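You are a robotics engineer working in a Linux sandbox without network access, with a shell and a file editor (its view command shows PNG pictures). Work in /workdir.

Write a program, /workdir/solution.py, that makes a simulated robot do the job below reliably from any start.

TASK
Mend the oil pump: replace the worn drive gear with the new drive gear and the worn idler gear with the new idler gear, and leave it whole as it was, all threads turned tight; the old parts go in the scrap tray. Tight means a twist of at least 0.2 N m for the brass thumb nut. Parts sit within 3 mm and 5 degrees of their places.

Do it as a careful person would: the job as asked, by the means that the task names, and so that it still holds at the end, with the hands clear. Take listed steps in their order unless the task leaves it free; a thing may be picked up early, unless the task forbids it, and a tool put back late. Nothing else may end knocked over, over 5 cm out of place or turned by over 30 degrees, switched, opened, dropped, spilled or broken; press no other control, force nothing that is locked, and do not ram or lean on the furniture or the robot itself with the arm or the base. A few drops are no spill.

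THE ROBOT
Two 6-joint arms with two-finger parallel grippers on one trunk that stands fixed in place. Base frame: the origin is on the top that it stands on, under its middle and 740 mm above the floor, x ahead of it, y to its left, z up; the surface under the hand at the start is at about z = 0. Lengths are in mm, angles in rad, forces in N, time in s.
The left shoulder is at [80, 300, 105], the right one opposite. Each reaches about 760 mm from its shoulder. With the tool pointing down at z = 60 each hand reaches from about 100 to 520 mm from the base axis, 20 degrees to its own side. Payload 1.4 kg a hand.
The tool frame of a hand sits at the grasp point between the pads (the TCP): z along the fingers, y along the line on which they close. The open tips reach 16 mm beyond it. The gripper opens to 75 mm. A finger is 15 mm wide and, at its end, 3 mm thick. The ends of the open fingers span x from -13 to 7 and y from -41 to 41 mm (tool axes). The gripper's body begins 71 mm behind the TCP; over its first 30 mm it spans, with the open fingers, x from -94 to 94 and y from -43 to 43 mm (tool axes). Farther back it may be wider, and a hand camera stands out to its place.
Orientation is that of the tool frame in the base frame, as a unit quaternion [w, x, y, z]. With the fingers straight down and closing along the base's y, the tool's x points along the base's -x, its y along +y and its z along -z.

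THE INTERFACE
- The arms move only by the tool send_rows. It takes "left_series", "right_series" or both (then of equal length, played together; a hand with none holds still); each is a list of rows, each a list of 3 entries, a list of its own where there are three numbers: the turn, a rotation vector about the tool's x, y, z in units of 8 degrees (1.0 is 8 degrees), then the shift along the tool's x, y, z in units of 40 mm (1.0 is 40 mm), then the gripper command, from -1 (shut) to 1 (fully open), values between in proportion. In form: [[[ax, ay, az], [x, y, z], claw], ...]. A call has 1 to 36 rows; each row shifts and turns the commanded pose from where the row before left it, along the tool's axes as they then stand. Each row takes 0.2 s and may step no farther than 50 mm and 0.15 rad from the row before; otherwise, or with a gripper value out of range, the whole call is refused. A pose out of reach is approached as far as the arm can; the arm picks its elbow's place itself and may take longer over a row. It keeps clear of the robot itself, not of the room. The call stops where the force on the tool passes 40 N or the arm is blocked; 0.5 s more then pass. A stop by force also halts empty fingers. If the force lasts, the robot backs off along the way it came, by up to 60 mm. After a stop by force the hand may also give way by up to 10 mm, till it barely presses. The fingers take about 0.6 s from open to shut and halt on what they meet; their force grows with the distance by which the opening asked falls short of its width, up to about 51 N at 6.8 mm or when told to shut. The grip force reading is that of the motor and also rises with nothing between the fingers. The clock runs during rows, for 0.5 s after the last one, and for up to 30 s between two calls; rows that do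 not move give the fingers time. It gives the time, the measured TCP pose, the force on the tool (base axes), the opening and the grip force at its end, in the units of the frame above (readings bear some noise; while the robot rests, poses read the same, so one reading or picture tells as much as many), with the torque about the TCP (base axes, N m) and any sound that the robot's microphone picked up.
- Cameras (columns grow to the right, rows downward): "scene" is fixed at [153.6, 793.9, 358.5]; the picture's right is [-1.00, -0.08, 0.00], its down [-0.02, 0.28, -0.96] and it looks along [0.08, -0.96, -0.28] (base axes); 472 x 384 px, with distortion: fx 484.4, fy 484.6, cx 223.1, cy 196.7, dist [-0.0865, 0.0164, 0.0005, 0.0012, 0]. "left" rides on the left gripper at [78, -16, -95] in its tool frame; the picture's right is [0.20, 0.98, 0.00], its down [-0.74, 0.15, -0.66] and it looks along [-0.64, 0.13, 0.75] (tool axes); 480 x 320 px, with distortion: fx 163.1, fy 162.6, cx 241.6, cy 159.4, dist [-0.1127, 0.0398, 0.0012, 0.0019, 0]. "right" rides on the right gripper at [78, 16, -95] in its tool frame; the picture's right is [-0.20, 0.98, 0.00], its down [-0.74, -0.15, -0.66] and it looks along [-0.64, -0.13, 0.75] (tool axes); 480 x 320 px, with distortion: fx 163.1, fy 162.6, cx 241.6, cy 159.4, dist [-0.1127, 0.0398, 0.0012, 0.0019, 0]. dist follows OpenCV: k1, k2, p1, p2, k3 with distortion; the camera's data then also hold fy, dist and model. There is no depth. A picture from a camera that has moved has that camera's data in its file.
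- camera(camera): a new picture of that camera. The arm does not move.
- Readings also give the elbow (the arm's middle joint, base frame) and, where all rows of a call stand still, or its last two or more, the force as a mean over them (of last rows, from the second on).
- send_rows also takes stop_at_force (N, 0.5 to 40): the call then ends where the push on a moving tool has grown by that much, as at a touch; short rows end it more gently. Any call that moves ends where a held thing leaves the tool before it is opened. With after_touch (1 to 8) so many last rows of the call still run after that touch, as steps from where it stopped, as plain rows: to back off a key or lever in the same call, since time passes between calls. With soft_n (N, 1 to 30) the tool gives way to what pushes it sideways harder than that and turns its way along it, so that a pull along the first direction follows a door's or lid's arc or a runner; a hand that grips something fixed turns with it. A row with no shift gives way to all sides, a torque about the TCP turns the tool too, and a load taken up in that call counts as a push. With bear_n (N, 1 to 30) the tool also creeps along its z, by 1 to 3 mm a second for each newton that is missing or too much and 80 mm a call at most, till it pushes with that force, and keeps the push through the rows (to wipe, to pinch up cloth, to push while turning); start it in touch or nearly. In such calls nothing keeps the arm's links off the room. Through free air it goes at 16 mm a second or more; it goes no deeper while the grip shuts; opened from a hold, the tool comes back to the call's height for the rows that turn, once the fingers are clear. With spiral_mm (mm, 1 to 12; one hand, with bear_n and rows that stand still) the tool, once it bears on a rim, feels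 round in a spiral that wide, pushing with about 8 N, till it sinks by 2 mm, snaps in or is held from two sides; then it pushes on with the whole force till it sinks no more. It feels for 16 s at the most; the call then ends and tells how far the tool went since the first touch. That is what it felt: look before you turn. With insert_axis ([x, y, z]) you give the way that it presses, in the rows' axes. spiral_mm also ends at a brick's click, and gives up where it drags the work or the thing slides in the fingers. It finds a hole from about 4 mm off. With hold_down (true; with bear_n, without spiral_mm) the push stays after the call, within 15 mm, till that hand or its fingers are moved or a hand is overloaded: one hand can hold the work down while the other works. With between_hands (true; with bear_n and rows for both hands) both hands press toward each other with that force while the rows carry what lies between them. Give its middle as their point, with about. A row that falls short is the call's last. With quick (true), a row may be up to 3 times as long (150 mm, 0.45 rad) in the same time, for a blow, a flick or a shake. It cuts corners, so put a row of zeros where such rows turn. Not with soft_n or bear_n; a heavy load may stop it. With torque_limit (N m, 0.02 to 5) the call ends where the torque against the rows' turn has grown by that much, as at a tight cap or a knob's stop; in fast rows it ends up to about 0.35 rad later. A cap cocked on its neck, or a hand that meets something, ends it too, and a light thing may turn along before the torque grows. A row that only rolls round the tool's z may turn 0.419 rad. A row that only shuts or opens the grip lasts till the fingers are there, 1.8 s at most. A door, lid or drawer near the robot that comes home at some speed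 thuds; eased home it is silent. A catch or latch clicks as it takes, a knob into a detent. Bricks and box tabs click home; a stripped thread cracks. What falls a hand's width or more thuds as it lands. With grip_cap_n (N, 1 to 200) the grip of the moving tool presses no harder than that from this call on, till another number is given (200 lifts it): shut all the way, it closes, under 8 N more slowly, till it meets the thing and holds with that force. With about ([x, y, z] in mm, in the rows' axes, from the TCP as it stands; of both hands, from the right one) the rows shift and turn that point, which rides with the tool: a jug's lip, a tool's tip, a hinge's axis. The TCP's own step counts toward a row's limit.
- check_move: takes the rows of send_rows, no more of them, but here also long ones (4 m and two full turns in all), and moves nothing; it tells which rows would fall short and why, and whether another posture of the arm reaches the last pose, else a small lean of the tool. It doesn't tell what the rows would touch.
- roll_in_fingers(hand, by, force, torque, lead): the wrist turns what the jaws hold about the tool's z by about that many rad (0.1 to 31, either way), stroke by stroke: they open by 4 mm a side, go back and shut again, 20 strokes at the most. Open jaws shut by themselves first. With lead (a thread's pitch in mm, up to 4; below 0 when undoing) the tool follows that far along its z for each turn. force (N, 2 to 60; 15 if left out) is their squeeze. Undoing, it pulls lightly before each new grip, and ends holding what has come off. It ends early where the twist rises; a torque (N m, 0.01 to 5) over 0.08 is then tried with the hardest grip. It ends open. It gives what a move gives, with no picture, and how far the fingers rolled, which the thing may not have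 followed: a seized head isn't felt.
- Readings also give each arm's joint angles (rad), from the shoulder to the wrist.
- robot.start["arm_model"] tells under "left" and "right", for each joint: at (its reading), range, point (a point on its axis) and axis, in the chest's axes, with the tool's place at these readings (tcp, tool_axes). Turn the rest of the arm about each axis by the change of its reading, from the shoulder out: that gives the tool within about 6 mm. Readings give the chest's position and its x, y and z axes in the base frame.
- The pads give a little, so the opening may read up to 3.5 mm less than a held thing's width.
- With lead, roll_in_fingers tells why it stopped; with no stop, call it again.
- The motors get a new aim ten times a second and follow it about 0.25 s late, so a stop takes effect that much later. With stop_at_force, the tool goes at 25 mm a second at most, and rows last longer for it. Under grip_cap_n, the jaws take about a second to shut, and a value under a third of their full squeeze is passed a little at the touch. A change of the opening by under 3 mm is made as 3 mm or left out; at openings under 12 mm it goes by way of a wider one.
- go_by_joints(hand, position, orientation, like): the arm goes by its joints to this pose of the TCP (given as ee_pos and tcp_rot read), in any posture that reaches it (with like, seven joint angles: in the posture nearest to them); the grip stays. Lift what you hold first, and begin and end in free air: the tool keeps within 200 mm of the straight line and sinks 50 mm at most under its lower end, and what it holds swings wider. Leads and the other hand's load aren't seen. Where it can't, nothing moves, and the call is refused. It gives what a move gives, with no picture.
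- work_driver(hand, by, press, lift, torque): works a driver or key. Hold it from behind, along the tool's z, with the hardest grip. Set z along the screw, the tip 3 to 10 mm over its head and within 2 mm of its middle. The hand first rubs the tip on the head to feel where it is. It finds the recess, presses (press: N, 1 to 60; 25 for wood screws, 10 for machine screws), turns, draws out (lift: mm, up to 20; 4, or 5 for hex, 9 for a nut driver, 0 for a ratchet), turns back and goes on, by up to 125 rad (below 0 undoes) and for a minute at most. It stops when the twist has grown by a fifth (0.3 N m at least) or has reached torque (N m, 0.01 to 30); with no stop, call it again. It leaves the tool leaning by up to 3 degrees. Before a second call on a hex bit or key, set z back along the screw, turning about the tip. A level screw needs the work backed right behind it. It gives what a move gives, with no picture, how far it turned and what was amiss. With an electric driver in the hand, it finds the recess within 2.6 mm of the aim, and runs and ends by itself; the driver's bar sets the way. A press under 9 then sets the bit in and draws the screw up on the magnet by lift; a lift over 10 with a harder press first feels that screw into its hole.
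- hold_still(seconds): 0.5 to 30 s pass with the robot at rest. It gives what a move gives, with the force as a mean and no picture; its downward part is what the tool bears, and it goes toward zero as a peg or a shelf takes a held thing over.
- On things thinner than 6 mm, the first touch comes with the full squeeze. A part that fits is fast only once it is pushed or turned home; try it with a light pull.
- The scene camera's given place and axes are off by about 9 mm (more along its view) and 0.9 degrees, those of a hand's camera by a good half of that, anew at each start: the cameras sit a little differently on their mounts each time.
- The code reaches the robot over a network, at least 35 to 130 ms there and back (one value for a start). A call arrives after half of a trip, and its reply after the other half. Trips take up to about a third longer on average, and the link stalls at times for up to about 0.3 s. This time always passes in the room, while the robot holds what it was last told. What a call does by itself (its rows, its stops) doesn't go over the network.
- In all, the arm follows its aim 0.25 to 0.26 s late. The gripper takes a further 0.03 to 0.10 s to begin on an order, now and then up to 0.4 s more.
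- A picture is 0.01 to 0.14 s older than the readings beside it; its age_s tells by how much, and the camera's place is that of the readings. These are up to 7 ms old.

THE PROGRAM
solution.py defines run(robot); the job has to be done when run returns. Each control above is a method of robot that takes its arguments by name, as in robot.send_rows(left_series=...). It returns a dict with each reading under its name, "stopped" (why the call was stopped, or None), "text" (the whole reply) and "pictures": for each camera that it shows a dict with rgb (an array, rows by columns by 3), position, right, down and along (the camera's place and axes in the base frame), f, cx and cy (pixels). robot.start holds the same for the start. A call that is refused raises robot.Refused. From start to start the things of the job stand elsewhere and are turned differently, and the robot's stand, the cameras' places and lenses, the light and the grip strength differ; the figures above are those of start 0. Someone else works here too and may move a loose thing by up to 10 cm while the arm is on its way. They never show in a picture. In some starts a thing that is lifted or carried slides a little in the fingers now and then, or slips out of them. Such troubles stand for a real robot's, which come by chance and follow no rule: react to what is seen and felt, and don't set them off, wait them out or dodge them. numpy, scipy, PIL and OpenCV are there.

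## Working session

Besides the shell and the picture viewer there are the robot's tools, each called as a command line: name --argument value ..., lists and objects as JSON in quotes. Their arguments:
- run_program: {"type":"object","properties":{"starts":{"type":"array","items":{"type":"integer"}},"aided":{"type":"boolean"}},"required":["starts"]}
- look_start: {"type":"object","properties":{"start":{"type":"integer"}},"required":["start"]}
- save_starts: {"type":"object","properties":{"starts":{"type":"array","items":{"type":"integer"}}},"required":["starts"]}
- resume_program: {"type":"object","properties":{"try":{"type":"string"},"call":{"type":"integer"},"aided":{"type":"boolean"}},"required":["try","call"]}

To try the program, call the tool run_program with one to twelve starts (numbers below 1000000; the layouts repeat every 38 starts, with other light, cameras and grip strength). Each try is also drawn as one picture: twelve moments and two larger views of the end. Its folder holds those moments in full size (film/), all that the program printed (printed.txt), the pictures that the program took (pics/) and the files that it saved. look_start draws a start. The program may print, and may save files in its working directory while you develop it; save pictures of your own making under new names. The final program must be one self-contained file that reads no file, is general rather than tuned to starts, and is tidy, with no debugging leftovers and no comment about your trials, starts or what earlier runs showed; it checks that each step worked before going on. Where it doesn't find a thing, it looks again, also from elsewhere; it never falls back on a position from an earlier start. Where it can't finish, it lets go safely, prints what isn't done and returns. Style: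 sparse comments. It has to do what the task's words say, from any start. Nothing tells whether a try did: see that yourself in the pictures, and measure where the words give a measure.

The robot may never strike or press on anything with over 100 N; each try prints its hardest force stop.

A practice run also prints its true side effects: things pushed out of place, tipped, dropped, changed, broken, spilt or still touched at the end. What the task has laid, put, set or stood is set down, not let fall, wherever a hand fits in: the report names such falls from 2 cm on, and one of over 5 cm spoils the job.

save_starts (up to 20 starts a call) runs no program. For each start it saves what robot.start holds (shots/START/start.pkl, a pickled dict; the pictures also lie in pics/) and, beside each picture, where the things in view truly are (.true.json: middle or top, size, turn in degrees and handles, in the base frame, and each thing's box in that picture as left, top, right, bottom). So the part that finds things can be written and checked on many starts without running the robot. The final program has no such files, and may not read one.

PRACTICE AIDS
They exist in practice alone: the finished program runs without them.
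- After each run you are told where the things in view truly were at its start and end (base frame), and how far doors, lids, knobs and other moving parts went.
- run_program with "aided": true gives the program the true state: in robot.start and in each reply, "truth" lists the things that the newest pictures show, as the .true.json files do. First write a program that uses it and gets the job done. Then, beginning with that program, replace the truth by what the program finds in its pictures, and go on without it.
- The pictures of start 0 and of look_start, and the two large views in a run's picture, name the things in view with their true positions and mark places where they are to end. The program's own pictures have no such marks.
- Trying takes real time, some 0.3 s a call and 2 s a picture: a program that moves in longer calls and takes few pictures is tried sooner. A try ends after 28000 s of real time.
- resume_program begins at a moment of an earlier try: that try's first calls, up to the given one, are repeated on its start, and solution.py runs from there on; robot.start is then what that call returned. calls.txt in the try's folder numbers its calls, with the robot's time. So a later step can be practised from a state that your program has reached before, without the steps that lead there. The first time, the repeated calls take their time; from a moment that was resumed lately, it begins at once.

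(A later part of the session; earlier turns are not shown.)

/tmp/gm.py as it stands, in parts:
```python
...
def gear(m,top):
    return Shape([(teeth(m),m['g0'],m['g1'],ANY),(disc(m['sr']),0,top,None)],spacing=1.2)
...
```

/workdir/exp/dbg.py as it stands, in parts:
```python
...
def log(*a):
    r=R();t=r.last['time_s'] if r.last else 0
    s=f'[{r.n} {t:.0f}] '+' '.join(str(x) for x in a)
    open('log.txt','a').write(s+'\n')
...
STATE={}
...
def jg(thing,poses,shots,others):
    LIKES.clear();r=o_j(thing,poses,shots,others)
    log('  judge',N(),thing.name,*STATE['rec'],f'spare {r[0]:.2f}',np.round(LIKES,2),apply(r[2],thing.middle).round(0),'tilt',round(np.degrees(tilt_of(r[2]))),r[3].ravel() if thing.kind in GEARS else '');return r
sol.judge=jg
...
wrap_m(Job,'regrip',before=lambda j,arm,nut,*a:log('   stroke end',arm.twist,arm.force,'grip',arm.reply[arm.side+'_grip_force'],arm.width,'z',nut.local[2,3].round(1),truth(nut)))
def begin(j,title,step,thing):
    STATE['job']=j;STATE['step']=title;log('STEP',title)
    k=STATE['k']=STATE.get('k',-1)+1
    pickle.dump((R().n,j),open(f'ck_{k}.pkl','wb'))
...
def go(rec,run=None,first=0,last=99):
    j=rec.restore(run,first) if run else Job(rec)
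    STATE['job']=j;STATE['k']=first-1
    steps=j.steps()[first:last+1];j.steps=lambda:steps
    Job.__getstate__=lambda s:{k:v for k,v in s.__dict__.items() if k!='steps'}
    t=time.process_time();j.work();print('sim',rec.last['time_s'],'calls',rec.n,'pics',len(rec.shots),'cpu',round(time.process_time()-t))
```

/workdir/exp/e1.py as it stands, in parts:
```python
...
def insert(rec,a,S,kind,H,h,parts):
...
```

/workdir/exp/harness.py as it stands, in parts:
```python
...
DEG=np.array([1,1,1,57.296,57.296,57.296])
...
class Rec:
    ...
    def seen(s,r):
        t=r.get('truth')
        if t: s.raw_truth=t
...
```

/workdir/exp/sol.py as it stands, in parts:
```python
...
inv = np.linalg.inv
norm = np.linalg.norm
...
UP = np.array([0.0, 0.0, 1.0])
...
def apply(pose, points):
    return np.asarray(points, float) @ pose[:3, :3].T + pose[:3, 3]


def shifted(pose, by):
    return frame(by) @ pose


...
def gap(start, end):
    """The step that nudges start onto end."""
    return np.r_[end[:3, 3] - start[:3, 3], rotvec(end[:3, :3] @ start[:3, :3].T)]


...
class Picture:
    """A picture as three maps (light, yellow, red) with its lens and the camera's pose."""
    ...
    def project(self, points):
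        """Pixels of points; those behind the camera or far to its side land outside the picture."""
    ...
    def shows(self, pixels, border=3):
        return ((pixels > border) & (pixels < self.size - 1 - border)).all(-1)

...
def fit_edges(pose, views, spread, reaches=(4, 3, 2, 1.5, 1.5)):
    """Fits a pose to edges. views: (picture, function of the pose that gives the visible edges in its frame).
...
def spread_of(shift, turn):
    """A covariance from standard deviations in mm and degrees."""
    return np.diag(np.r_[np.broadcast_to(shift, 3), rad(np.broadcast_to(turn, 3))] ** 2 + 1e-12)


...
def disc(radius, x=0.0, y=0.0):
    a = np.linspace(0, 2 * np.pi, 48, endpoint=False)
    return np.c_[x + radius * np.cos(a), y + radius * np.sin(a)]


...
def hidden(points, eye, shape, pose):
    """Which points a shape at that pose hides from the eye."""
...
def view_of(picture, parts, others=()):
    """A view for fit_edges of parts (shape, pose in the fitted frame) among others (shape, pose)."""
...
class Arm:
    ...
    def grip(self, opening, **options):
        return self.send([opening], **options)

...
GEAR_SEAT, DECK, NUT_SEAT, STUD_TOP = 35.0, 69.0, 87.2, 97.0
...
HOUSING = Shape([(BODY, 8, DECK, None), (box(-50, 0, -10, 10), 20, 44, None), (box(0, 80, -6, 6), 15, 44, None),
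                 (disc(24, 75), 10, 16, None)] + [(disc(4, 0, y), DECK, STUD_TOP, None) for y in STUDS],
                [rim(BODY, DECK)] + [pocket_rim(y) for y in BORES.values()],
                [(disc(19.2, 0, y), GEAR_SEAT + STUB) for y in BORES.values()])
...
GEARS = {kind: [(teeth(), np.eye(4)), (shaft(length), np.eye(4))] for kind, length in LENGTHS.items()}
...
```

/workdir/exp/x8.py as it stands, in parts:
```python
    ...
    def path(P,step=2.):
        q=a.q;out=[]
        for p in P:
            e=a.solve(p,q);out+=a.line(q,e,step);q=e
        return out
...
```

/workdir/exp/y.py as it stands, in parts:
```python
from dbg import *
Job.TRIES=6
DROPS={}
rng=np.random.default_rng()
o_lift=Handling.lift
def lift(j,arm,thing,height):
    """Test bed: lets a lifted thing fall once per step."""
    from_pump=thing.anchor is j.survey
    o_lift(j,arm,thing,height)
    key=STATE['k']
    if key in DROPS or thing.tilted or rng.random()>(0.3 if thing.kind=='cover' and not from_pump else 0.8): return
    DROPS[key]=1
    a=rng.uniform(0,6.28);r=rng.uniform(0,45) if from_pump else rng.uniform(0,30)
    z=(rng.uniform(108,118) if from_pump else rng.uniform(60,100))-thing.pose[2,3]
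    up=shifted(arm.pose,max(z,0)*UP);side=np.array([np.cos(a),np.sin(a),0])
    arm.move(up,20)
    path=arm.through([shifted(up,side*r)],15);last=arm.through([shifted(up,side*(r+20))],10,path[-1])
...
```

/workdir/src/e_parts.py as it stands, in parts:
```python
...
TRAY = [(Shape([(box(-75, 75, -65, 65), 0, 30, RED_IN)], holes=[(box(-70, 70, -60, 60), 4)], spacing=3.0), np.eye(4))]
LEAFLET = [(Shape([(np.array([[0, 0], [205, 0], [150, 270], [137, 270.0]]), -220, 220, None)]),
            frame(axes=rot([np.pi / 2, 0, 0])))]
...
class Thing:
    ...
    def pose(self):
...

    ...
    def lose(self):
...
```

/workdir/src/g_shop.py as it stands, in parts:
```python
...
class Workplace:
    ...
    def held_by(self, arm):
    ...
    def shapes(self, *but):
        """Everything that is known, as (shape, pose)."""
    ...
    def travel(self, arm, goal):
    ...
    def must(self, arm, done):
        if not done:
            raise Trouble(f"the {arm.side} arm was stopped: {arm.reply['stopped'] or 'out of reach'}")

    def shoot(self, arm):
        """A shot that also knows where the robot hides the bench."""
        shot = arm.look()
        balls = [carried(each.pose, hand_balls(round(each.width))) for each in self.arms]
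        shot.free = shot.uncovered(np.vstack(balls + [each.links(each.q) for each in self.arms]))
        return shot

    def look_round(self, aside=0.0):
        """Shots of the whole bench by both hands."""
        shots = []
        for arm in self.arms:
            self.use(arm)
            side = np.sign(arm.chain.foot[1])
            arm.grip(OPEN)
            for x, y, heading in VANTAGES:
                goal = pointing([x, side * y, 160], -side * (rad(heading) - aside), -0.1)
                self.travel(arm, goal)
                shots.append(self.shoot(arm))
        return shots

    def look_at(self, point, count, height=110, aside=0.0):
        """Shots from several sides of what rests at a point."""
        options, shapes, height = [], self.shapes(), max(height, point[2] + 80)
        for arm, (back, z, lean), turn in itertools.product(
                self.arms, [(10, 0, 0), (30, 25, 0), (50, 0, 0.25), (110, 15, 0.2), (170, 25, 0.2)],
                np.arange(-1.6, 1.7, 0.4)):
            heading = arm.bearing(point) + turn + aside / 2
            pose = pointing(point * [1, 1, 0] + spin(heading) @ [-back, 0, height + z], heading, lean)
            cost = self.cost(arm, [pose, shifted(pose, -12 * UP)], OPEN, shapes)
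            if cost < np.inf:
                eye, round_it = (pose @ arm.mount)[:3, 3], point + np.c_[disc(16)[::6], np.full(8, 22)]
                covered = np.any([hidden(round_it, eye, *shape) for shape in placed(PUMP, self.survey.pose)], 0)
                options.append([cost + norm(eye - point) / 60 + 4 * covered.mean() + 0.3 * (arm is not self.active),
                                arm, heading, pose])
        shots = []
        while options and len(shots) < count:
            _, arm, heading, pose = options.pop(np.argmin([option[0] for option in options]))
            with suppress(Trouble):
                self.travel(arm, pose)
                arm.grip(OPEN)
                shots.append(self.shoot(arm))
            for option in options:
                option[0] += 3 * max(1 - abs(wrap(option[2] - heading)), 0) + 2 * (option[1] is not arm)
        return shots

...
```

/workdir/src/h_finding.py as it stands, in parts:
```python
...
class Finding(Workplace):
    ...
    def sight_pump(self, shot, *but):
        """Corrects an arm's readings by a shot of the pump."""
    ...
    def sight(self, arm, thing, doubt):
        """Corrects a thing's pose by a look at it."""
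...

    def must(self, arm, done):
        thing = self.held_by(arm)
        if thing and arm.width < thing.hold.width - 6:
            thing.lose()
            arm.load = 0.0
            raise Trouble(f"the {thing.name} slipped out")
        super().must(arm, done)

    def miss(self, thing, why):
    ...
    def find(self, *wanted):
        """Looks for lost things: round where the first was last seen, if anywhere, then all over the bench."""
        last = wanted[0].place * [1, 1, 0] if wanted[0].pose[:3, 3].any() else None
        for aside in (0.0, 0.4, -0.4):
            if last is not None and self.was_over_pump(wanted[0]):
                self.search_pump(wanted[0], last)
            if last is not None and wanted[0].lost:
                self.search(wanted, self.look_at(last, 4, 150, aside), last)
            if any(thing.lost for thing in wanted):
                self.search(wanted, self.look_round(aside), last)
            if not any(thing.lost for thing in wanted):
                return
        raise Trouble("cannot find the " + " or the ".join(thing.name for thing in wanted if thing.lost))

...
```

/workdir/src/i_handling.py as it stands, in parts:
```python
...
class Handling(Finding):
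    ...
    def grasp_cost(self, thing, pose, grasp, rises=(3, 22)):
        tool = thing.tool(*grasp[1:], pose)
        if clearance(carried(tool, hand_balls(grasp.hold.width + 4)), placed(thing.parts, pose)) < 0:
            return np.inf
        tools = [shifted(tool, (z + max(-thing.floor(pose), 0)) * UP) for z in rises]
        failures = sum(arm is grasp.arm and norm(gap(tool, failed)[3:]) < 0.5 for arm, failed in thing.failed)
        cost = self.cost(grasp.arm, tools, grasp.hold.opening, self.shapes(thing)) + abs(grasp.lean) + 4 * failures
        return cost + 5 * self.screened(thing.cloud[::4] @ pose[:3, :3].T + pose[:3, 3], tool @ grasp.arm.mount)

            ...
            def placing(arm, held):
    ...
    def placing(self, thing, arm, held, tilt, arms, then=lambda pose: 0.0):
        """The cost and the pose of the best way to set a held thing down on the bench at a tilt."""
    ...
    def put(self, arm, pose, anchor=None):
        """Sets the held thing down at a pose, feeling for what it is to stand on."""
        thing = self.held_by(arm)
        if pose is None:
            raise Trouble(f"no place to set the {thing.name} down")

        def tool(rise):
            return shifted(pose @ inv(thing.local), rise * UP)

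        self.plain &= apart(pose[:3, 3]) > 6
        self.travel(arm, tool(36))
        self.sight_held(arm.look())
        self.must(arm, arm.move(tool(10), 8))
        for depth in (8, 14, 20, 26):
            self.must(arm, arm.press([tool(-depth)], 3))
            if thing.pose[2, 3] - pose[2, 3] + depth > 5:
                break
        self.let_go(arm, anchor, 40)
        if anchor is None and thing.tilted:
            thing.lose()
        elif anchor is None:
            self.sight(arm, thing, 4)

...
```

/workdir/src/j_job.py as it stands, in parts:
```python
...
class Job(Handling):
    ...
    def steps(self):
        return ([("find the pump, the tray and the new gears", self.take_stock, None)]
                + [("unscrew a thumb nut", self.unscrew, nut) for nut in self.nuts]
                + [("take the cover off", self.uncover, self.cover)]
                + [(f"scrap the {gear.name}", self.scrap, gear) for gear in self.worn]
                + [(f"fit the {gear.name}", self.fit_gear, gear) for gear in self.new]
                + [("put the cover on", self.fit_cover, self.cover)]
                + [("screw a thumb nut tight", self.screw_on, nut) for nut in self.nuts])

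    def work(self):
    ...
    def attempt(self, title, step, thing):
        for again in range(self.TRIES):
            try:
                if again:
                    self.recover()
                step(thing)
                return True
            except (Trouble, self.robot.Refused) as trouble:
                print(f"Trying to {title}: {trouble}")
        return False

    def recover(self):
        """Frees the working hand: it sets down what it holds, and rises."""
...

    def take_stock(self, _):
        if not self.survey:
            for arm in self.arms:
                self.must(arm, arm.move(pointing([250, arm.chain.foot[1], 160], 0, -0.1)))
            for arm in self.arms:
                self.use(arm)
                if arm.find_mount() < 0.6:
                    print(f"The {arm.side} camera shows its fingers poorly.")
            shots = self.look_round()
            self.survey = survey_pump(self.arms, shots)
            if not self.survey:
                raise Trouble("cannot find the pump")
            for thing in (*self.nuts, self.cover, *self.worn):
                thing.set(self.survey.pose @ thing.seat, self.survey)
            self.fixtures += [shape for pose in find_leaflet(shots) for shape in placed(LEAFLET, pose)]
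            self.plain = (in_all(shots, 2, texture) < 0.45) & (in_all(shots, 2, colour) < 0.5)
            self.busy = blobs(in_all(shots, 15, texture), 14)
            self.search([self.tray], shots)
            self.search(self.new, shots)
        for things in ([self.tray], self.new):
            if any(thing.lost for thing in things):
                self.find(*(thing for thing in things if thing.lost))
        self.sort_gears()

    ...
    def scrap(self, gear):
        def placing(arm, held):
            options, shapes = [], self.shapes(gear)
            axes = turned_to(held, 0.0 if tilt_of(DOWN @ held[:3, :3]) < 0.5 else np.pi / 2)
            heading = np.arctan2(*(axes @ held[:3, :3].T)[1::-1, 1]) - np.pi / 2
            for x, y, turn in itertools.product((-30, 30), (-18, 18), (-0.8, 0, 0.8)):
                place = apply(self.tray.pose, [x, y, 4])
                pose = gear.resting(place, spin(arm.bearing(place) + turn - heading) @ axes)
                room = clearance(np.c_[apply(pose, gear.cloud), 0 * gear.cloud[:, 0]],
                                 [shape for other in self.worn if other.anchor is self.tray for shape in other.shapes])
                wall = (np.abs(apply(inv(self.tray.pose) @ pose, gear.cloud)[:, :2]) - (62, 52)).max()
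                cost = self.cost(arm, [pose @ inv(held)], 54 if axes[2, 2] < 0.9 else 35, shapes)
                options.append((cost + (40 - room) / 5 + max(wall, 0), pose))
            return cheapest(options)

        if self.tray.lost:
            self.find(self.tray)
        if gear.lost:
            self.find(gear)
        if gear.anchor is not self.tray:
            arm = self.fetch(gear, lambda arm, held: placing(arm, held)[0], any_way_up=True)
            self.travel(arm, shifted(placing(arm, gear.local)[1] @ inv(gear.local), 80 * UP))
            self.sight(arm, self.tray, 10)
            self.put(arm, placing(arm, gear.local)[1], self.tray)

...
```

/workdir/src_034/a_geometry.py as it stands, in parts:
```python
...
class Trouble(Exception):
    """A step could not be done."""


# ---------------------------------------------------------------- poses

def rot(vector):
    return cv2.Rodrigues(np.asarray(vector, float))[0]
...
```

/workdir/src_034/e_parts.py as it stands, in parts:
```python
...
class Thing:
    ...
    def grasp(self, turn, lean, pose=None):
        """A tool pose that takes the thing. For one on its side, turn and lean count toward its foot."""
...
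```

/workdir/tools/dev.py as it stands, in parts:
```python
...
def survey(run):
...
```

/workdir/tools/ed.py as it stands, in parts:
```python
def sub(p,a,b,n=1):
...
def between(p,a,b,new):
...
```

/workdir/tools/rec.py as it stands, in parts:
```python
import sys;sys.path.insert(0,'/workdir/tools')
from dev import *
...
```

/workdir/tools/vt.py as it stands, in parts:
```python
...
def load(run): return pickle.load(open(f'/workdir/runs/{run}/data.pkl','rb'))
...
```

```bash
cd /workdir && cat > /tmp/e.py <<'E'
import sys;sys.path.insert(0,'/workdir/tools')
from ed import *
sub('src/i_handling.py','''        return cost + 5 * self.screened(thing.cloud[::4] @ pose[:3, :3].T + pose[:3, 3], tool @ grasp.arm.mount)''','''        return cost + 5 * (cost < np.inf and self.screened(apply(pose, thing.cloud[::4]), tool @ grasp.arm.mount))''')
sub('src/g_shop.py','''    def look_at(self''','''    def screened(self, points, camera):
        """The share of the points that the pump hides from a camera."""
        return hidden(points, camera[:3, 3], HOUSING, self.survey.pose).mean()

    def look_at(self''')
between('src/g_shop.py','                eye, round_it','        shots = []\n        while','''                camera, round_it = pose @ arm.mount, point + np.c_[disc(16)[::6], np.full(8, 22)]
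                cost += norm(camera[:3, 3] - point) / 60 + 4 * self.screened(round_it, camera)
                options.append([cost + 0.3 * (arm is not self.active), arm, heading, pose])
''')
sub('exp/dbg.py',"r[3].ravel() if thing.kind in GEARS else ''","r[3].ravel()")
E
python3 /tmp/e.py; python3 tools/build.py final; awk 'length>120{print FILENAME": "FNR": "length}' src/*.py; python3 -c "import solution"; cp exp/y.py exp/y_drop.py
```

```text
src/d_arm.py: 235: 121
src/e_parts.py: 22: 122
src/e_parts.py: 29: 121
src/e_parts.py: 72: 124
src/e_parts.py: 73: 124
src/g_shop.py: 167: 121
src/h_finding.py: 162: 121
src/i_handling.py: 156: 123
src/j_job.py: 189: 126
```

run_program --starts '[1000,1001,1002]'

```text
start 1000: the program ran to its end; ended at 3498 s after 1552 calls; force stops 0; side effects: none; picture: runs/036_start1000/film.png
truly, at the start (base frame, mm): new drive gear middle [125.0, 30.0, 19.0], turned 7.0 degrees; new idler gear middle [112.0, -80.0, 25.0], turned -165.0 degrees; pump cover middle [170.0, -100.0, 79.0], turned -90.0 degrees; brass thumb nut middle [170.0, -38.0, 95.0], turned -90.0 degrees; brass thumb nut middle [170.0, -162.0, 95.0], turned -90.0 degrees; worn drive gear middle [170.0, -84.0, 69.0], turned -90.0 degrees; scrap tray top [228.0, -403.0, 4.0], turned -69.0 degrees; scrap tray middle [228.0, -403.0, 15.0], turned -69.0 degrees; leaflet middle [411.0, -69.0, 133.0], turned -87.0 degrees
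truly, at the end (base frame, mm): new drive gear middle [170.0, -84.0, 69.0], turned -18.0 degrees; pump cover middle [170.0, -99.0, 79.0], turned -90.0 degrees; brass thumb nut middle [170.0, -38.0, 95.0], turned 37.0 degrees; brass thumb nut middle [311.0, -165.0, 14.0], turned -98.0 degrees; worn drive gear middle [203.0, -383.0, 38.0], turned -163.0 degrees; worn idler gear middle [257.0, -428.0, 29.0], turned 121.0 degrees; scrap tray top [228.0, -403.0, 4.0], turned -69.0 degrees; scrap tray middle [228.0, -403.0, 15.0], turned -69.0 degrees; exhaust valve box middle [-90.0, -500.0, 14.0], turned -96.0 degrees; leaflet middle [413.0, -68.0, 133.0], turned -87.0 degrees
Trying to fit the new drive gear: the new drive gear slipped out
Trying to fit the new drive gear: cannot bring the fingers round the new drive gear
Trying to fit the new drive gear: the new drive gear slipped out
Trying to screw a thumb nut tight: the thumb nut slipped out
Trying to screw a thumb nut tight: cannot find the thumb nut
Trying to screw a thumb nut tight: cannot find the thumb nut
Trying to screw a thumb nut tight: cannot find the thumb nut
Trying to screw a thumb nut tight: cannot find the thumb nut
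Trying to screw a thumb nut tight: cannot find the thumb nut
Not done: screw a thumb nut tight

start 1001: the program ran to its end; ended at 963 s after 464 calls; force stops 1, the hardest at 40 N; side effects: none; picture: runs/036_start1001/film.png
truly, at the start (base frame, mm): new drive gear middle [383.0, 80.0, 34.0], turned 116.0 degrees; new idler gear middle [230.0, 274.0, 25.0], turned -100.0 degrees; pump cover middle [270.0, -100.0, 79.0], turned -90.0 degrees; brass thumb nut middle [270.0, -38.0, 95.0], turned -90.0 degrees; brass thumb nut middle [270.0, -162.0, 95.0], turned -90.0 degrees; worn drive gear middle [270.0, -84.0, 69.0], turned -90.0 degrees; scrap tray top [245.0, -361.0, 4.0], turned -73.0 degrees; scrap tray middle [245.0, -361.0, 15.0], turned -73.0 degrees; leaflet middle [557.0, -110.0, 133.0], turned -100.0 degrees
truly, at the end (base frame, mm): new drive gear middle [270.0, -84.0, 69.0], turned 55.0 degrees; new idler gear middle [270.0, -116.0, 60.0], turned -107.0 degrees; pump cover middle [270.0, -100.0, 79.0], turned -90.0 degrees; brass thumb nut middle [270.0, -38.0, 95.0], turned 12.0 degrees; worn drive gear middle [223.0, -337.0, 38.0], turned -147.0 degrees; worn idler gear middle [271.0, -385.0, 29.0], turned -48.0 degrees; scrap tray top [245.0, -361.0, 4.0], turned -73.0 degrees; scrap tray middle [245.0, -361.0, 15.0], turned -73.0 degrees; exhaust valve box middle [10.0, -500.0, 14.0], turned -96.0 degrees
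Trying to fit the new idler gear: the left arm was stopped: stopped in row 1 (left hand): the force on the tool passed its limit at 40 N (the readings are from after the stop); the commanded pose is now the measured one
Trying to screw a thumb nut tight: the right arm was stopped: stopped in row 13 (right hand): the held thing left the tool; the commanded pose is now the measured one
The pump is mended.

start 1002: the program ran to its end; ended at 895 s after 453 calls; force stops 0; side effects: none; picture: runs/036_start1002/film.png
truly, at the start (base frame, mm): new drive gear middle [193.0, 205.0, 34.0], turned 93.0 degrees; new idler gear middle [325.0, 70.0, 25.0], turned 60.0 degrees; pump cover middle [220.0, 0.0, 79.0], turned -90.0 degrees; brass thumb nut middle [220.0, 62.0, 95.0], turned -90.0 degrees; brass thumb nut middle [220.0, -62.0, 95.0], turned -90.0 degrees; worn drive gear middle [220.0, 16.0, 69.0], turned -90.0 degrees; scrap tray top [240.0, -258.0, 4.0], turned -78.0 degrees; scrap tray middle [240.0, -258.0, 15.0], turned -78.0 degrees; leaflet middle [543.0, 87.0, 133.0], turned -86.0 degrees
truly, at the end (base frame, mm): new drive gear middle [220.0, 16.0, 69.0], turned 126.0 degrees; pump cover middle [221.0, 0.0, 79.0], turned -90.0 degrees; brass thumb nut middle [220.0, 62.0, 95.0], turned 15.0 degrees; brass thumb nut middle [220.0, -62.0, 95.0], turned 35.0 degrees; worn drive gear middle [234.0, -291.0, 38.0], turned -133.0 degrees; worn idler gear middle [256.0, -227.0, 29.0], turned 172.0 degrees; scrap tray top [240.0, -258.0, 4.0], turned -78.0 degrees; scrap tray middle [240.0, -258.0, 15.0], turned -78.0 degrees; exhaust valve box middle [-40.0, -400.0, 14.0], turned -96.0 degrees
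Trying to find the pump, the tray and the new gears: the right arm was stopped: out of reach
Trying to screw a thumb nut tight: the right arm was stopped: stopped in row 13 (right hand): the held thing left the tool; the commanded pose is now the measured one
The pump is mended.
```

```bash
cd /workdir && ls runs/036_start1000 runs/036_start1001 && ls runs/036_start1000/pics | wc -l && tail -5 runs/036_start1001/calls.txt && grep -n -i "left the tool\|stopped" runs/036_start100[12]/calls.txt | head
```

```text
runs/036_start1000:
calls.txt
film
film.png
pics
printed.txt
solution.py

runs/036_start1001:
calls.txt
film
film.png
pics
printed.txt
solution.py
1000
460 954.8 s send_rows
461 956.5 s send_rows
462 957.5 s send_rows
463 958.7 s send_rows
464 962.8 s send_rows
```

View /workdir/runs/036_start1001/film.png

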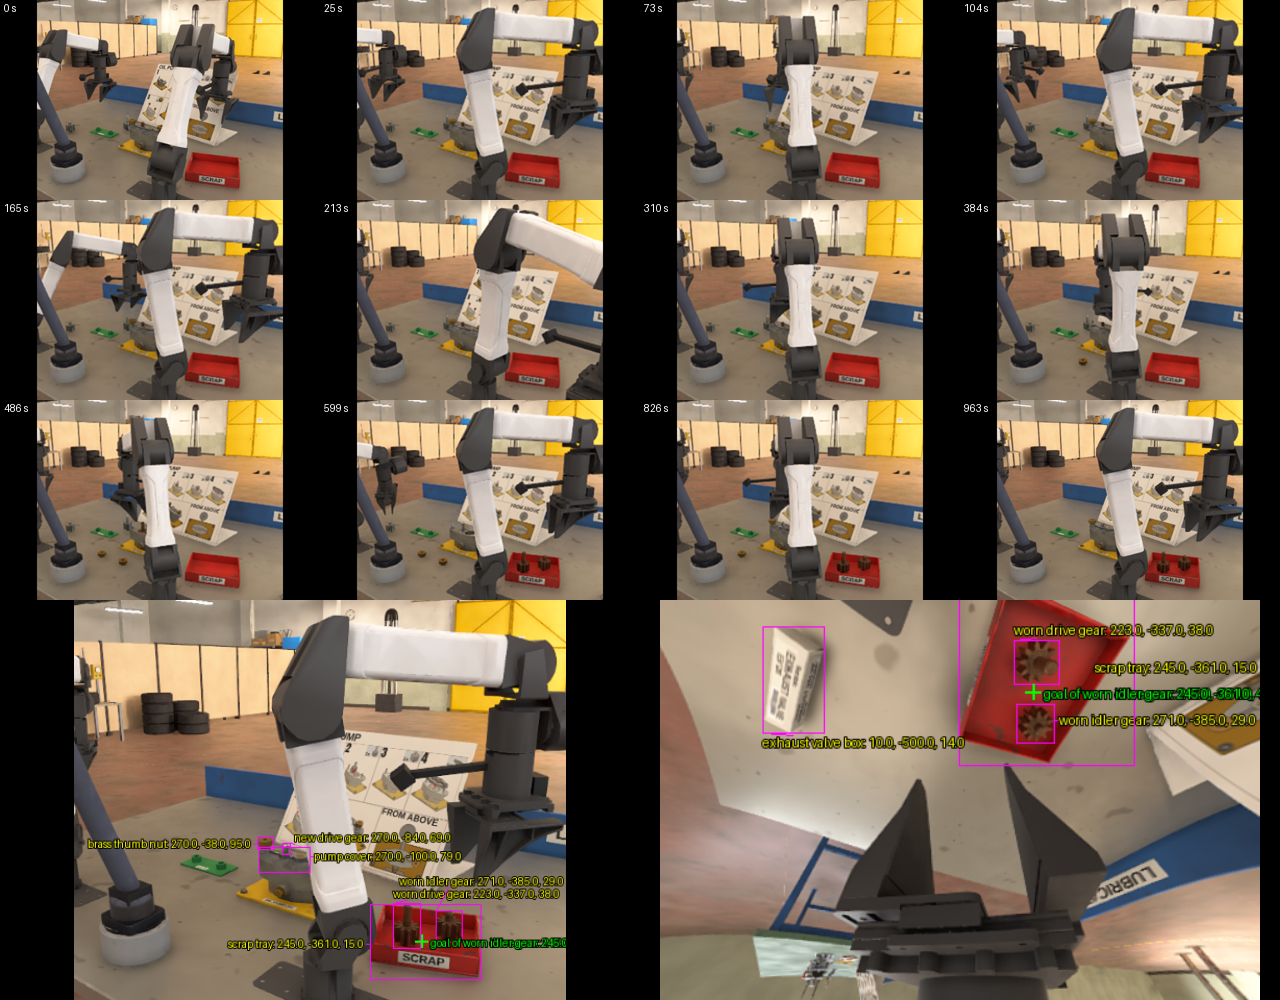

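```bash
cd /workdir && ls runs/036_start1000/pics | sed -n '1,6p;995,1000p'; cat runs/036_start1000/pics/$(ls runs/036_start1000/pics | sed -n 501p); grep -c camera runs/036_start1000/calls.txt; ls runs/036_start1000/film
```

```text
000_left.json
000_left.png
000_right.json
000_right.png
000_scene.json
000_scene.png
992_right.json
992_right.png
995_right.json
995_right.png
999_left.json
999_left.png
{"position": [129.0, -351.6, 226.7], "right": [-0.5824, 0.8097, 0.0723], "down": [0.5252, 0.307, 0.7936], "along": [0.6203, 0.5002, -0.6041], "f": 163.1, "cx": 241.6, "cy": 159.4, "fy": 162.6, "dist": [-0.1127, 0.0398, 0.0012, 0.0019, 0], "model": "radial", "age_s": 0.035}497
00_0s.png
01_91s.png
02_164s.png
03_327s.png
04_505s.png
05_906s.png
06_1114s.png
07_1543s.png
08_1905s.png
09_2612s.png
10_3057s.png
11_3498s.png
```

View /workdir/runs/036_start1000/film.png

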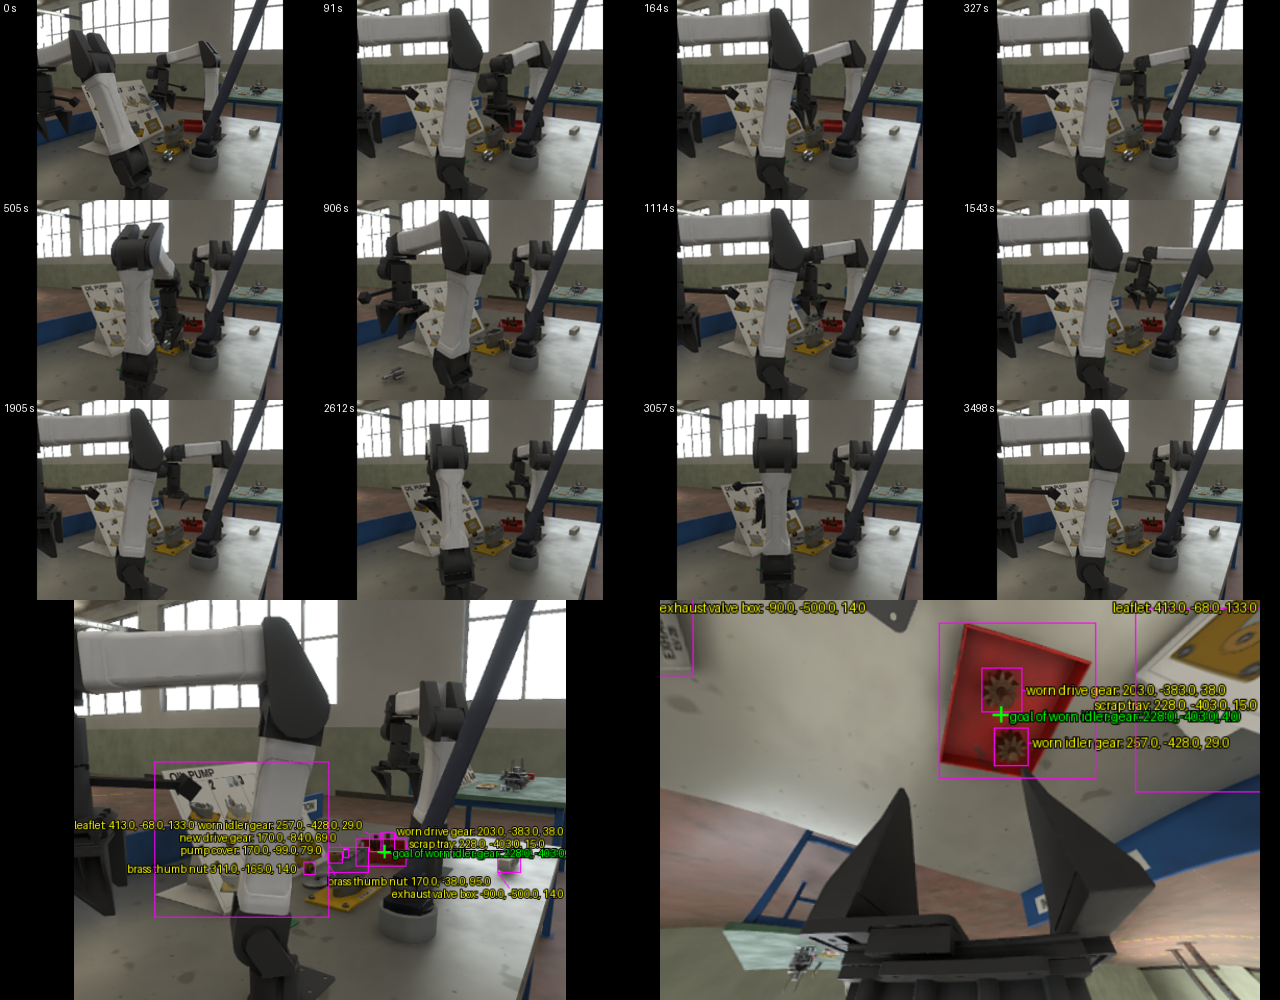

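```bash
cd /workdir && cat > tools/near.py <<'E'
"""near.py RUN x y z first_call [count]: crops of the program's own pictures round a point."""
from dev import *
run=sys.argv[1];P=np.array(list(map(float,sys.argv[2:5])));first=int(sys.argv[5]);count=int(sys.argv[6]) if len(sys.argv)>6 else 8
last=int(sys.argv[7]) if len(sys.argv)>7 else 1e9
L=[]
for f in glob.glob(f'/workdir/runs/{run}/pics/*.json'):
    n=int(f.split('/')[-1].split('_')[0])
    if n<first or n>last or 'true' in f: continue
    j=json.load(open(f));j['rgb']=cv2.imread(f[:-5]+'.png')[...,::-1];p=Picture(j);c=p.project(P)
    if p.shows(c,25): L.append((norm(p.eye-P),n,p,c))
L.sort(key=lambda r:r[0]);ims=[];seen=[]
for d,n,p,c in L:
    if any(norm(p.eye-e)<25 for e in seen): continue
    seen.append(p.eye);r=50;c=np.clip(c,r,p.size-r).astype(int)
    im=cv2.resize(p.rgb[c[1]-r:c[1]+r,c[0]-r:c[0]+r],None,fx=3,fy=3,interpolation=cv2.INTER_CUBIC);cv2.putText(im,f'{n} d{d:.0f}',(3,14),0,.5,(255,0,0),1);ims.append(im)
    if len(ims)==count: break
while len(ims)%4: ims.append(0*ims[0])
cv2.imwrite('/workdir/view/a.png',np.vstack([np.hstack(ims[i:i+4]) for i in range(0,len(ims),4)])[...,::-1])
E
python3 tools/near.py 036_start1000 311 -165 14 650 8
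```

```text
(no output)
```

View /workdir/view/a.png

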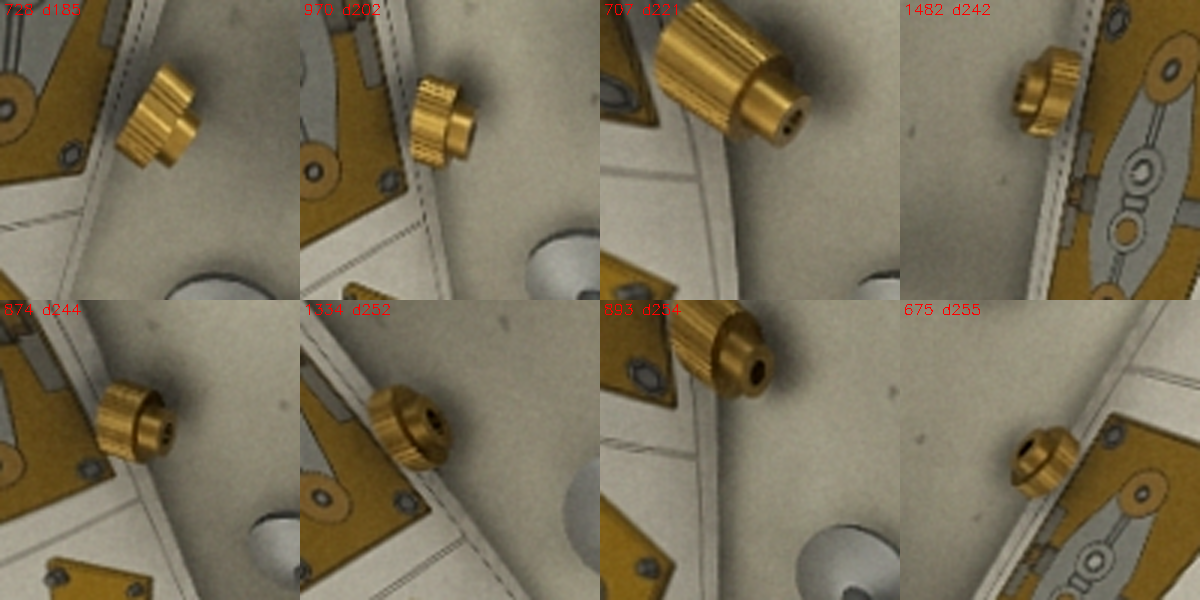

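```bash
cd /workdir && for r in runs/036_*; do stat -c '%n %y' $r/pics/000_left.png $r/printed.txt | cut -c1-70; done; grep -h "left the tool" runs/03[1-5]*/log.txt | cut -c1-170 | head -20; python3 tools/table.py | sed -n '1,2p;14,16p'
```

```text
runs/036_start1000/pics/000_left.png 1970-01-01 00:00:00.000000000 +00
runs/036_start1000/printed.txt 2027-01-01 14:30:02.251549935 +0000
runs/036_start1001/pics/000_left.png 1970-01-01 00:00:00.000000000 +00
runs/036_start1001/printed.txt 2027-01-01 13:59:50.038374804 +0000
runs/036_start1002/pics/000_left.png 1970-01-01 00:00:00.000000000 +00
runs/036_start1002/printed.txt 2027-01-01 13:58:42.658372342 +0000
[211 427]    STOP right [ 321.4 -159.1  123.3    0.2   -0.   -77.9] [-0.6  0.1 -0.7] [0.01, -0.05, 0.01] right joints allow a turn about the tool's z of: [2.793, -1.396] 
[115 276]    STOP left [211.1 121.4 121.1  -4.3   1.9 -49.6] [-0.4 -0.2 -0.2] [0.01, 0.0, 0.04] left joints allow a turn about the tool's z of: [2.967, -1.222] | stopped 
[115 276] PRINT Trying to unscrew a thumb nut: the left arm was stopped: stopped in row 9 (left hand): the held thing left the tool; the commanded pose is now the measure
[227 463]    STOP left [312.8  89.7 165.9   7.1  -8.3 -52.5] [-0.5  0.9 -1.9] [0.01, 0.02, -0.01] left joints allow a turn about the tool's z of: [1.92, -2.269] | heard: 
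[237 493]    STOP right [384.4 -65.8 178.1  13.6  17.6  53.1] [-0.5  0.2 -1.2] [-0.01, 0.01, 0.0] right joints allow a turn about the tool's z of: [2.443, -1.745] | heard
[795 1866]    STOP right [ 265.1 -111.8  127.9    0.1    0.1  -10.3] [-0.4  0.  -0.5] [-0.04, -0.02, 0.04] right joints allow a turn about the tool's z of: [3.316, -1.047
[199 508]    STOP right [ 205.9 -134.4  120.9   -1.1   -3.7   57.6] [-1.  -0.4  1. ] [0.01, 0.01, 0.0] right joints allow a turn about the tool's z of: [2.793, -1.571] | 
[199 508] PRINT Trying to unscrew a thumb nut: the right arm was stopped: stopped in row 8 (right hand): the held thing left the tool; the commanded pose is now the measu
[274 626]    STOP right [220.9 -71.2 111.3  -0.2  -0.  -40.5] [-0.8 -0.8 -1.5] [0.05, 0.02, -0.01] right joints allow a turn about the tool's z of: [2.269, -1.92] | stopp
[460 1029]    STOP right [ 264.5 -392.2  117.5    0.6    0.3   83.6] [-0.6  0.8 -1.1] [0.04, -0.04, -0.07] right joints allow a turn about the tool's z of: [1.92, -2.443]
[144 393]    STOP right [340.4 -96.7 119.7   5.3  -2.5 169.7] [-0.8 -1.  -0.8] [0.02, 0.0, 0.01] right joints allow a turn about the tool's z of: [3.84, -0.349] | stopped
[144 393] PRINT Trying to unscrew a thumb nut: the right arm was stopped: stopped in row 13 (right hand): the held thing left the tool; the commanded pose is now the meas
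[265 620]    STOP right [ 323.7 -177.7  182.7    4.6    1.8  -19.2] [ 1.2 -0.1 -0.2] [0.03, -0.02, 0.01] right joints allow a turn about the tool's z of: [2.793, -1.396] 
0 P 270,-100 T 203,-424,-101 L 521,-12,-102 D 261,268 I 192,-234
1 P 270,-100 T 233,-331,-60 L 545,32,-109 D 348,29 I 347,-171
13 P 270,-100 T 245,-361,-73 L 557,-110,-100 D 383,80 I 230,274
14 P 220,0 T 240,-258,-78 L 543,87,-86 D - I 325,70
15 P 220,-50 T 299,-317,-71 L 513,24,-96 D 265,327 I 98,101
```

```bash
cd /workdir && cat > /tmp/e.py <<'E'
import sys;sys.path.insert(0,'/workdir/tools')
from ed import *
sub('src/e_parts.py','''np.array([[0, 0], [205, 0], [150, 270], [137, 270.0]])''','''np.array([[22, 0], [205, 0], [150, 270], [137, 270], [22, 43.0]])''')
sub('src/a_geometry.py','''    """A step could not be done."""
''','''    """A step could not be done."""


class Missing(Trouble):
    """A thing is nowhere to be seen."""
''')
sub('src/h_finding.py','''for aside in (0.0, 0.4, -0.4):''','''for aside in (0.0, 0.4, -0.4, 0.2):''')
sub('src/h_finding.py','''raise Trouble("cannot find the " +''','''raise Missing("cannot find the " +''')
sub('src/h_finding.py','''        thing = self.held_by(arm)
        if thing and arm.width''','''        thing, why = self.held_by(arm), arm.reply["stopped"]
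        if thing and why:
            arm.grip(0.0)
        if thing and arm.width''')
sub('src/h_finding.py','''        super().must(arm, done)
''','''        if not done:
            raise Trouble(f"the {arm.side} arm was stopped: {why or 'out of reach'}")
''')
between('src/g_shop.py','    def must(self, arm, done):','    def shoot','''''')
sub('src/j_job.py','''                print(f"Trying to {title}: {trouble}")
''','''                print(f"Trying to {title}: {trouble}")
                if isinstance(trouble, Missing):
                    break
''')
E
python3 /tmp/e.py; sed -n '/def must/,/def miss/p' src/h_finding.py
```

```text
    def must(self, arm, done):
        thing, why = self.held_by(arm), arm.reply["stopped"]
        if thing and why:
            arm.grip(0.0)
        if thing and arm.width < thing.hold.width - 6:
            thing.lose()
            arm.load = 0.0
            raise Trouble(f"the {thing.name} slipped out")
        if not done:
            raise Trouble(f"the {arm.side} arm was stopped: {why or 'out of reach'}")

    def miss(self, thing, why):
```

```bash
cd /workdir && cat > /tmp/e.py <<'E'
import sys;sys.path.insert(0,'/workdir/tools')
from ed import *
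between('src/h_finding.py','    def must(self, arm, done):','    def miss','')
sub('src/g_shop.py','''    def shoot(self''','''    def must(self, arm, done):
        """Goes on only if a move was done and what the hand held is still in it."""
        thing, why = self.held_by(arm), arm.reply["stopped"]
        if thing and why:
            arm.grip(0.0)
        if thing and arm.width < thing.hold.width - 6:
            thing.lose()
            arm.load = 0.0
            raise Trouble(f"the {thing.name} slipped out")
        if not done:
            raise Trouble(f"the {arm.side} arm was stopped: {why or 'out of reach'}")

    def shoot(self''')
sub('src/j_job.py','''            self.travel(arm, shifted(placing(arm, gear.local)[1] @ inv(gear.local), 80 * UP))
            self.sight(arm, self.tray, 10)
            self.put(arm, placing(arm, gear.local)[1], self.tray)''','''            pose = placing(arm, gear.local)[1]
            if pose is not None:
                self.travel(arm, shifted(pose @ inv(gear.local), 80 * UP))
                self.sight(arm, self.tray, 10)
            self.put(arm, placing(arm, gear.local)[1], self.tray)''')
sub('src/i_handling.py','''        if anchor is None and thing.tilted:
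            thing.lose()
        elif anchor is None:
            self.sight(arm, thing, 4)''','''        if not thing.tilted:
            self.sight(arm, thing, 4)
        elif anchor is None:
            thing.lose()''')
sub('src/j_job.py','''                + [("screw a thumb nut tight", self.screw_on, nut) for nut in self.nuts])''','''                + [("screw a thumb nut tight", self.screw_on, nut) for nut in self.nuts]
                + [("see that the pump is whole", self.inspect, None)])''')
sub('src/j_job.py','''    def take_stock(self, _):''','''    def inspect(self, _):
        shots = [self.sight_pump(shot, *self.nuts) for shot in self.look_at(self.survey.pose[:3, 3] + DECK * UP, 3, 170)]
        for thing in (self.cover, *self.nuts):
            views = [view_of(shot, thing.parts, self.shapes(thing)) for shot in shots]
            fit = fit_edges(thing.pose, views, spread_of([1, 1, 3], 1))
            if fit.support < 0.4 or norm(gap(thing.pose, fit.pose)[:3]) > 3:
                raise Trouble(f"the {thing.name} does not seem to be down in its place")

    def take_stock(self, _):''')
sub('exp/dbg.py','''def begin(j''','''o_fe=sol.fit_edges
def fe(pose,views,*a,**k):
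    r=o_fe(pose,views,*a,**k)
    if STATE.get('step','').startswith('see that') and len(views)>1: log('  inspect',f'{r.support:.2f}',r.count,(gap(pose,r.pose)*DEG).round(1))
    return r
sol.fit_edges=fe
def begin(j''')
E
python3 /tmp/e.py; cat > exp/y_plain.py <<'E'
from dbg import *
@guarded
def run(rec): go(rec)
E
cp exp/y_plain.py exp/y.py; python3 tools/build.py y; cat solution.py; python3 tools/table.py
```

```text
import sys
sys.path.insert(0,'/workdir/exp')
from dbg import *
@guarded
def run(rec): go(rec)
0 P 270,-100 T 203,-424,-101 L 521,-12,-102 D 261,268 I 192,-234
1 P 270,-100 T 233,-331,-60 L 545,32,-109 D 348,29 I 347,-171
2 P 170,-150 T 272,-419,-53 L 408,-43,-84 D 85,141 I 96,-9
3 P 220,-50 T 356,-298,-72 L 513,37,-90 D 296,327 I 44,84
4 P 320,-150 T 236,-354,-88 L 616,-80,-84 D 445,-9 I 435,191 exhaus 60,-550
5 P 320,-150 T 252,-371,-120 L 572,-133,-70 D 436,199 I 208,-112 exhaus 60,-550
6 P 320,-150 T 286,-469,-113 L 587,-204,-111 D 214,126 I 303,17 exhaus 60,-550
7 P 170,-100 T 255,-353,-115 L 518,8,-98 D 324,87 I 97,18
8 P 270,-100 T 227,-405,-73 L 574,-116,-78 D 318,149 I 305,-190
9 P 320,-100 T 243,-336,-83 L 578,-108,-76 D 262,120 I 387,12 exhaus 60,-500
10 P 220,0 T 274,-277,-121 L 558,-73,-92 D 370,206 I 149,178
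11 P 320,-150 T 263,-376,-97 L 624,-23,-72 D 411,233 I 420,66 exhaus 60,-550
12 P 170,-100 T 228,-403,-69 L 411,-69,-87 D 125,30,7 I 112,-80
13 P 270,-100 T 245,-361,-73 L 557,-110,-100 D 383,80 I 230,274
14 P 220,0 T 240,-258,-78 L 543,87,-86 D - I 325,70
15 P 220,-50 T 299,-317,-71 L 513,24,-96 D 265,327 I 98,101
16 P 320,-150 T 275,-388,-115 L 576,-206,-98 D 231,-183 I - exhaus 60,-550
17 P 170,-100 T 238,-338,-60 L 530,-186,-86 D 3,90 I 84,72
18 P 220,-50 T 244,-373,-112 L 545,-166,-76 D 357,137 I 138,143
19 P 220,-50 T 239,-243,14 L 547,3,-95 D 315,219 I 180,62
20 P 270,-150 T 300,-428,-88 L 603,-182,-95 D 327,-13 I 126,68
21 P 220,0 T 217,-215,-59 L 545,118,-79 D 248,349 I 113,29
22 P 320,-100 T 339,-421,-80 L 625,-159,-94 D 284,41 I 421,219 exhaus 60,-500
23 P 270,-100 T 319,-327,-92 L 534,-71,-81 D 267,282 I 181,-211
24 P 220,-50 T 267,-345,-127 L 587,-47,-90 D 337,228 I 96,54
25 P 270,-100 T 229,-412,-121 L 594,-200,-87 D 492,118 I 407,197
26 P 220,-150 T 367,-460,-107 L 488,-107,-103 D 314,-76 I 301,241 exhaus -40,-550
27 P 220,50 T 357,-265,-61 L 494,146,-83 D 296,-45,175 I -
28 P 120,-100 T 211,-373,-88 L 418,-66,-83 D 253,264 I 213,7
29 P 220,50 T 281,-210,-92 L 529,171,-73 D 326,13 I 124,-33
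30 P 270,-100 T 238,-315,-85 L 514,-1,-94 D 310,248 I 228,222
31 P 220,50 T 356,-233,-86 L 591,23,-89 D 397,35 I 333,168
32 P 220,0 T 241,-330,-105 L 527,-113,-78 D 158,193 I 94,11
33 P 170,50 T 287,-156,-113 L 536,-13,-87 D 301,92 I 308,406
34 P 220,-50 T 366,-271,-99 L 588,23,-91 D 388,155 I 236,84
35 P 270,-100 T 269,-348,-61 L 634,-25,-87 D 401,237 I 356,9
36 P 220,-50 T 221,-382,-104 L 450,-173,-91 D 330,86 I 433,229 exhaus -40,-450
37 P 270,-100 T 261,-400,-50 L 626,-39,-89 D 368,163,-66 I 193,118
```

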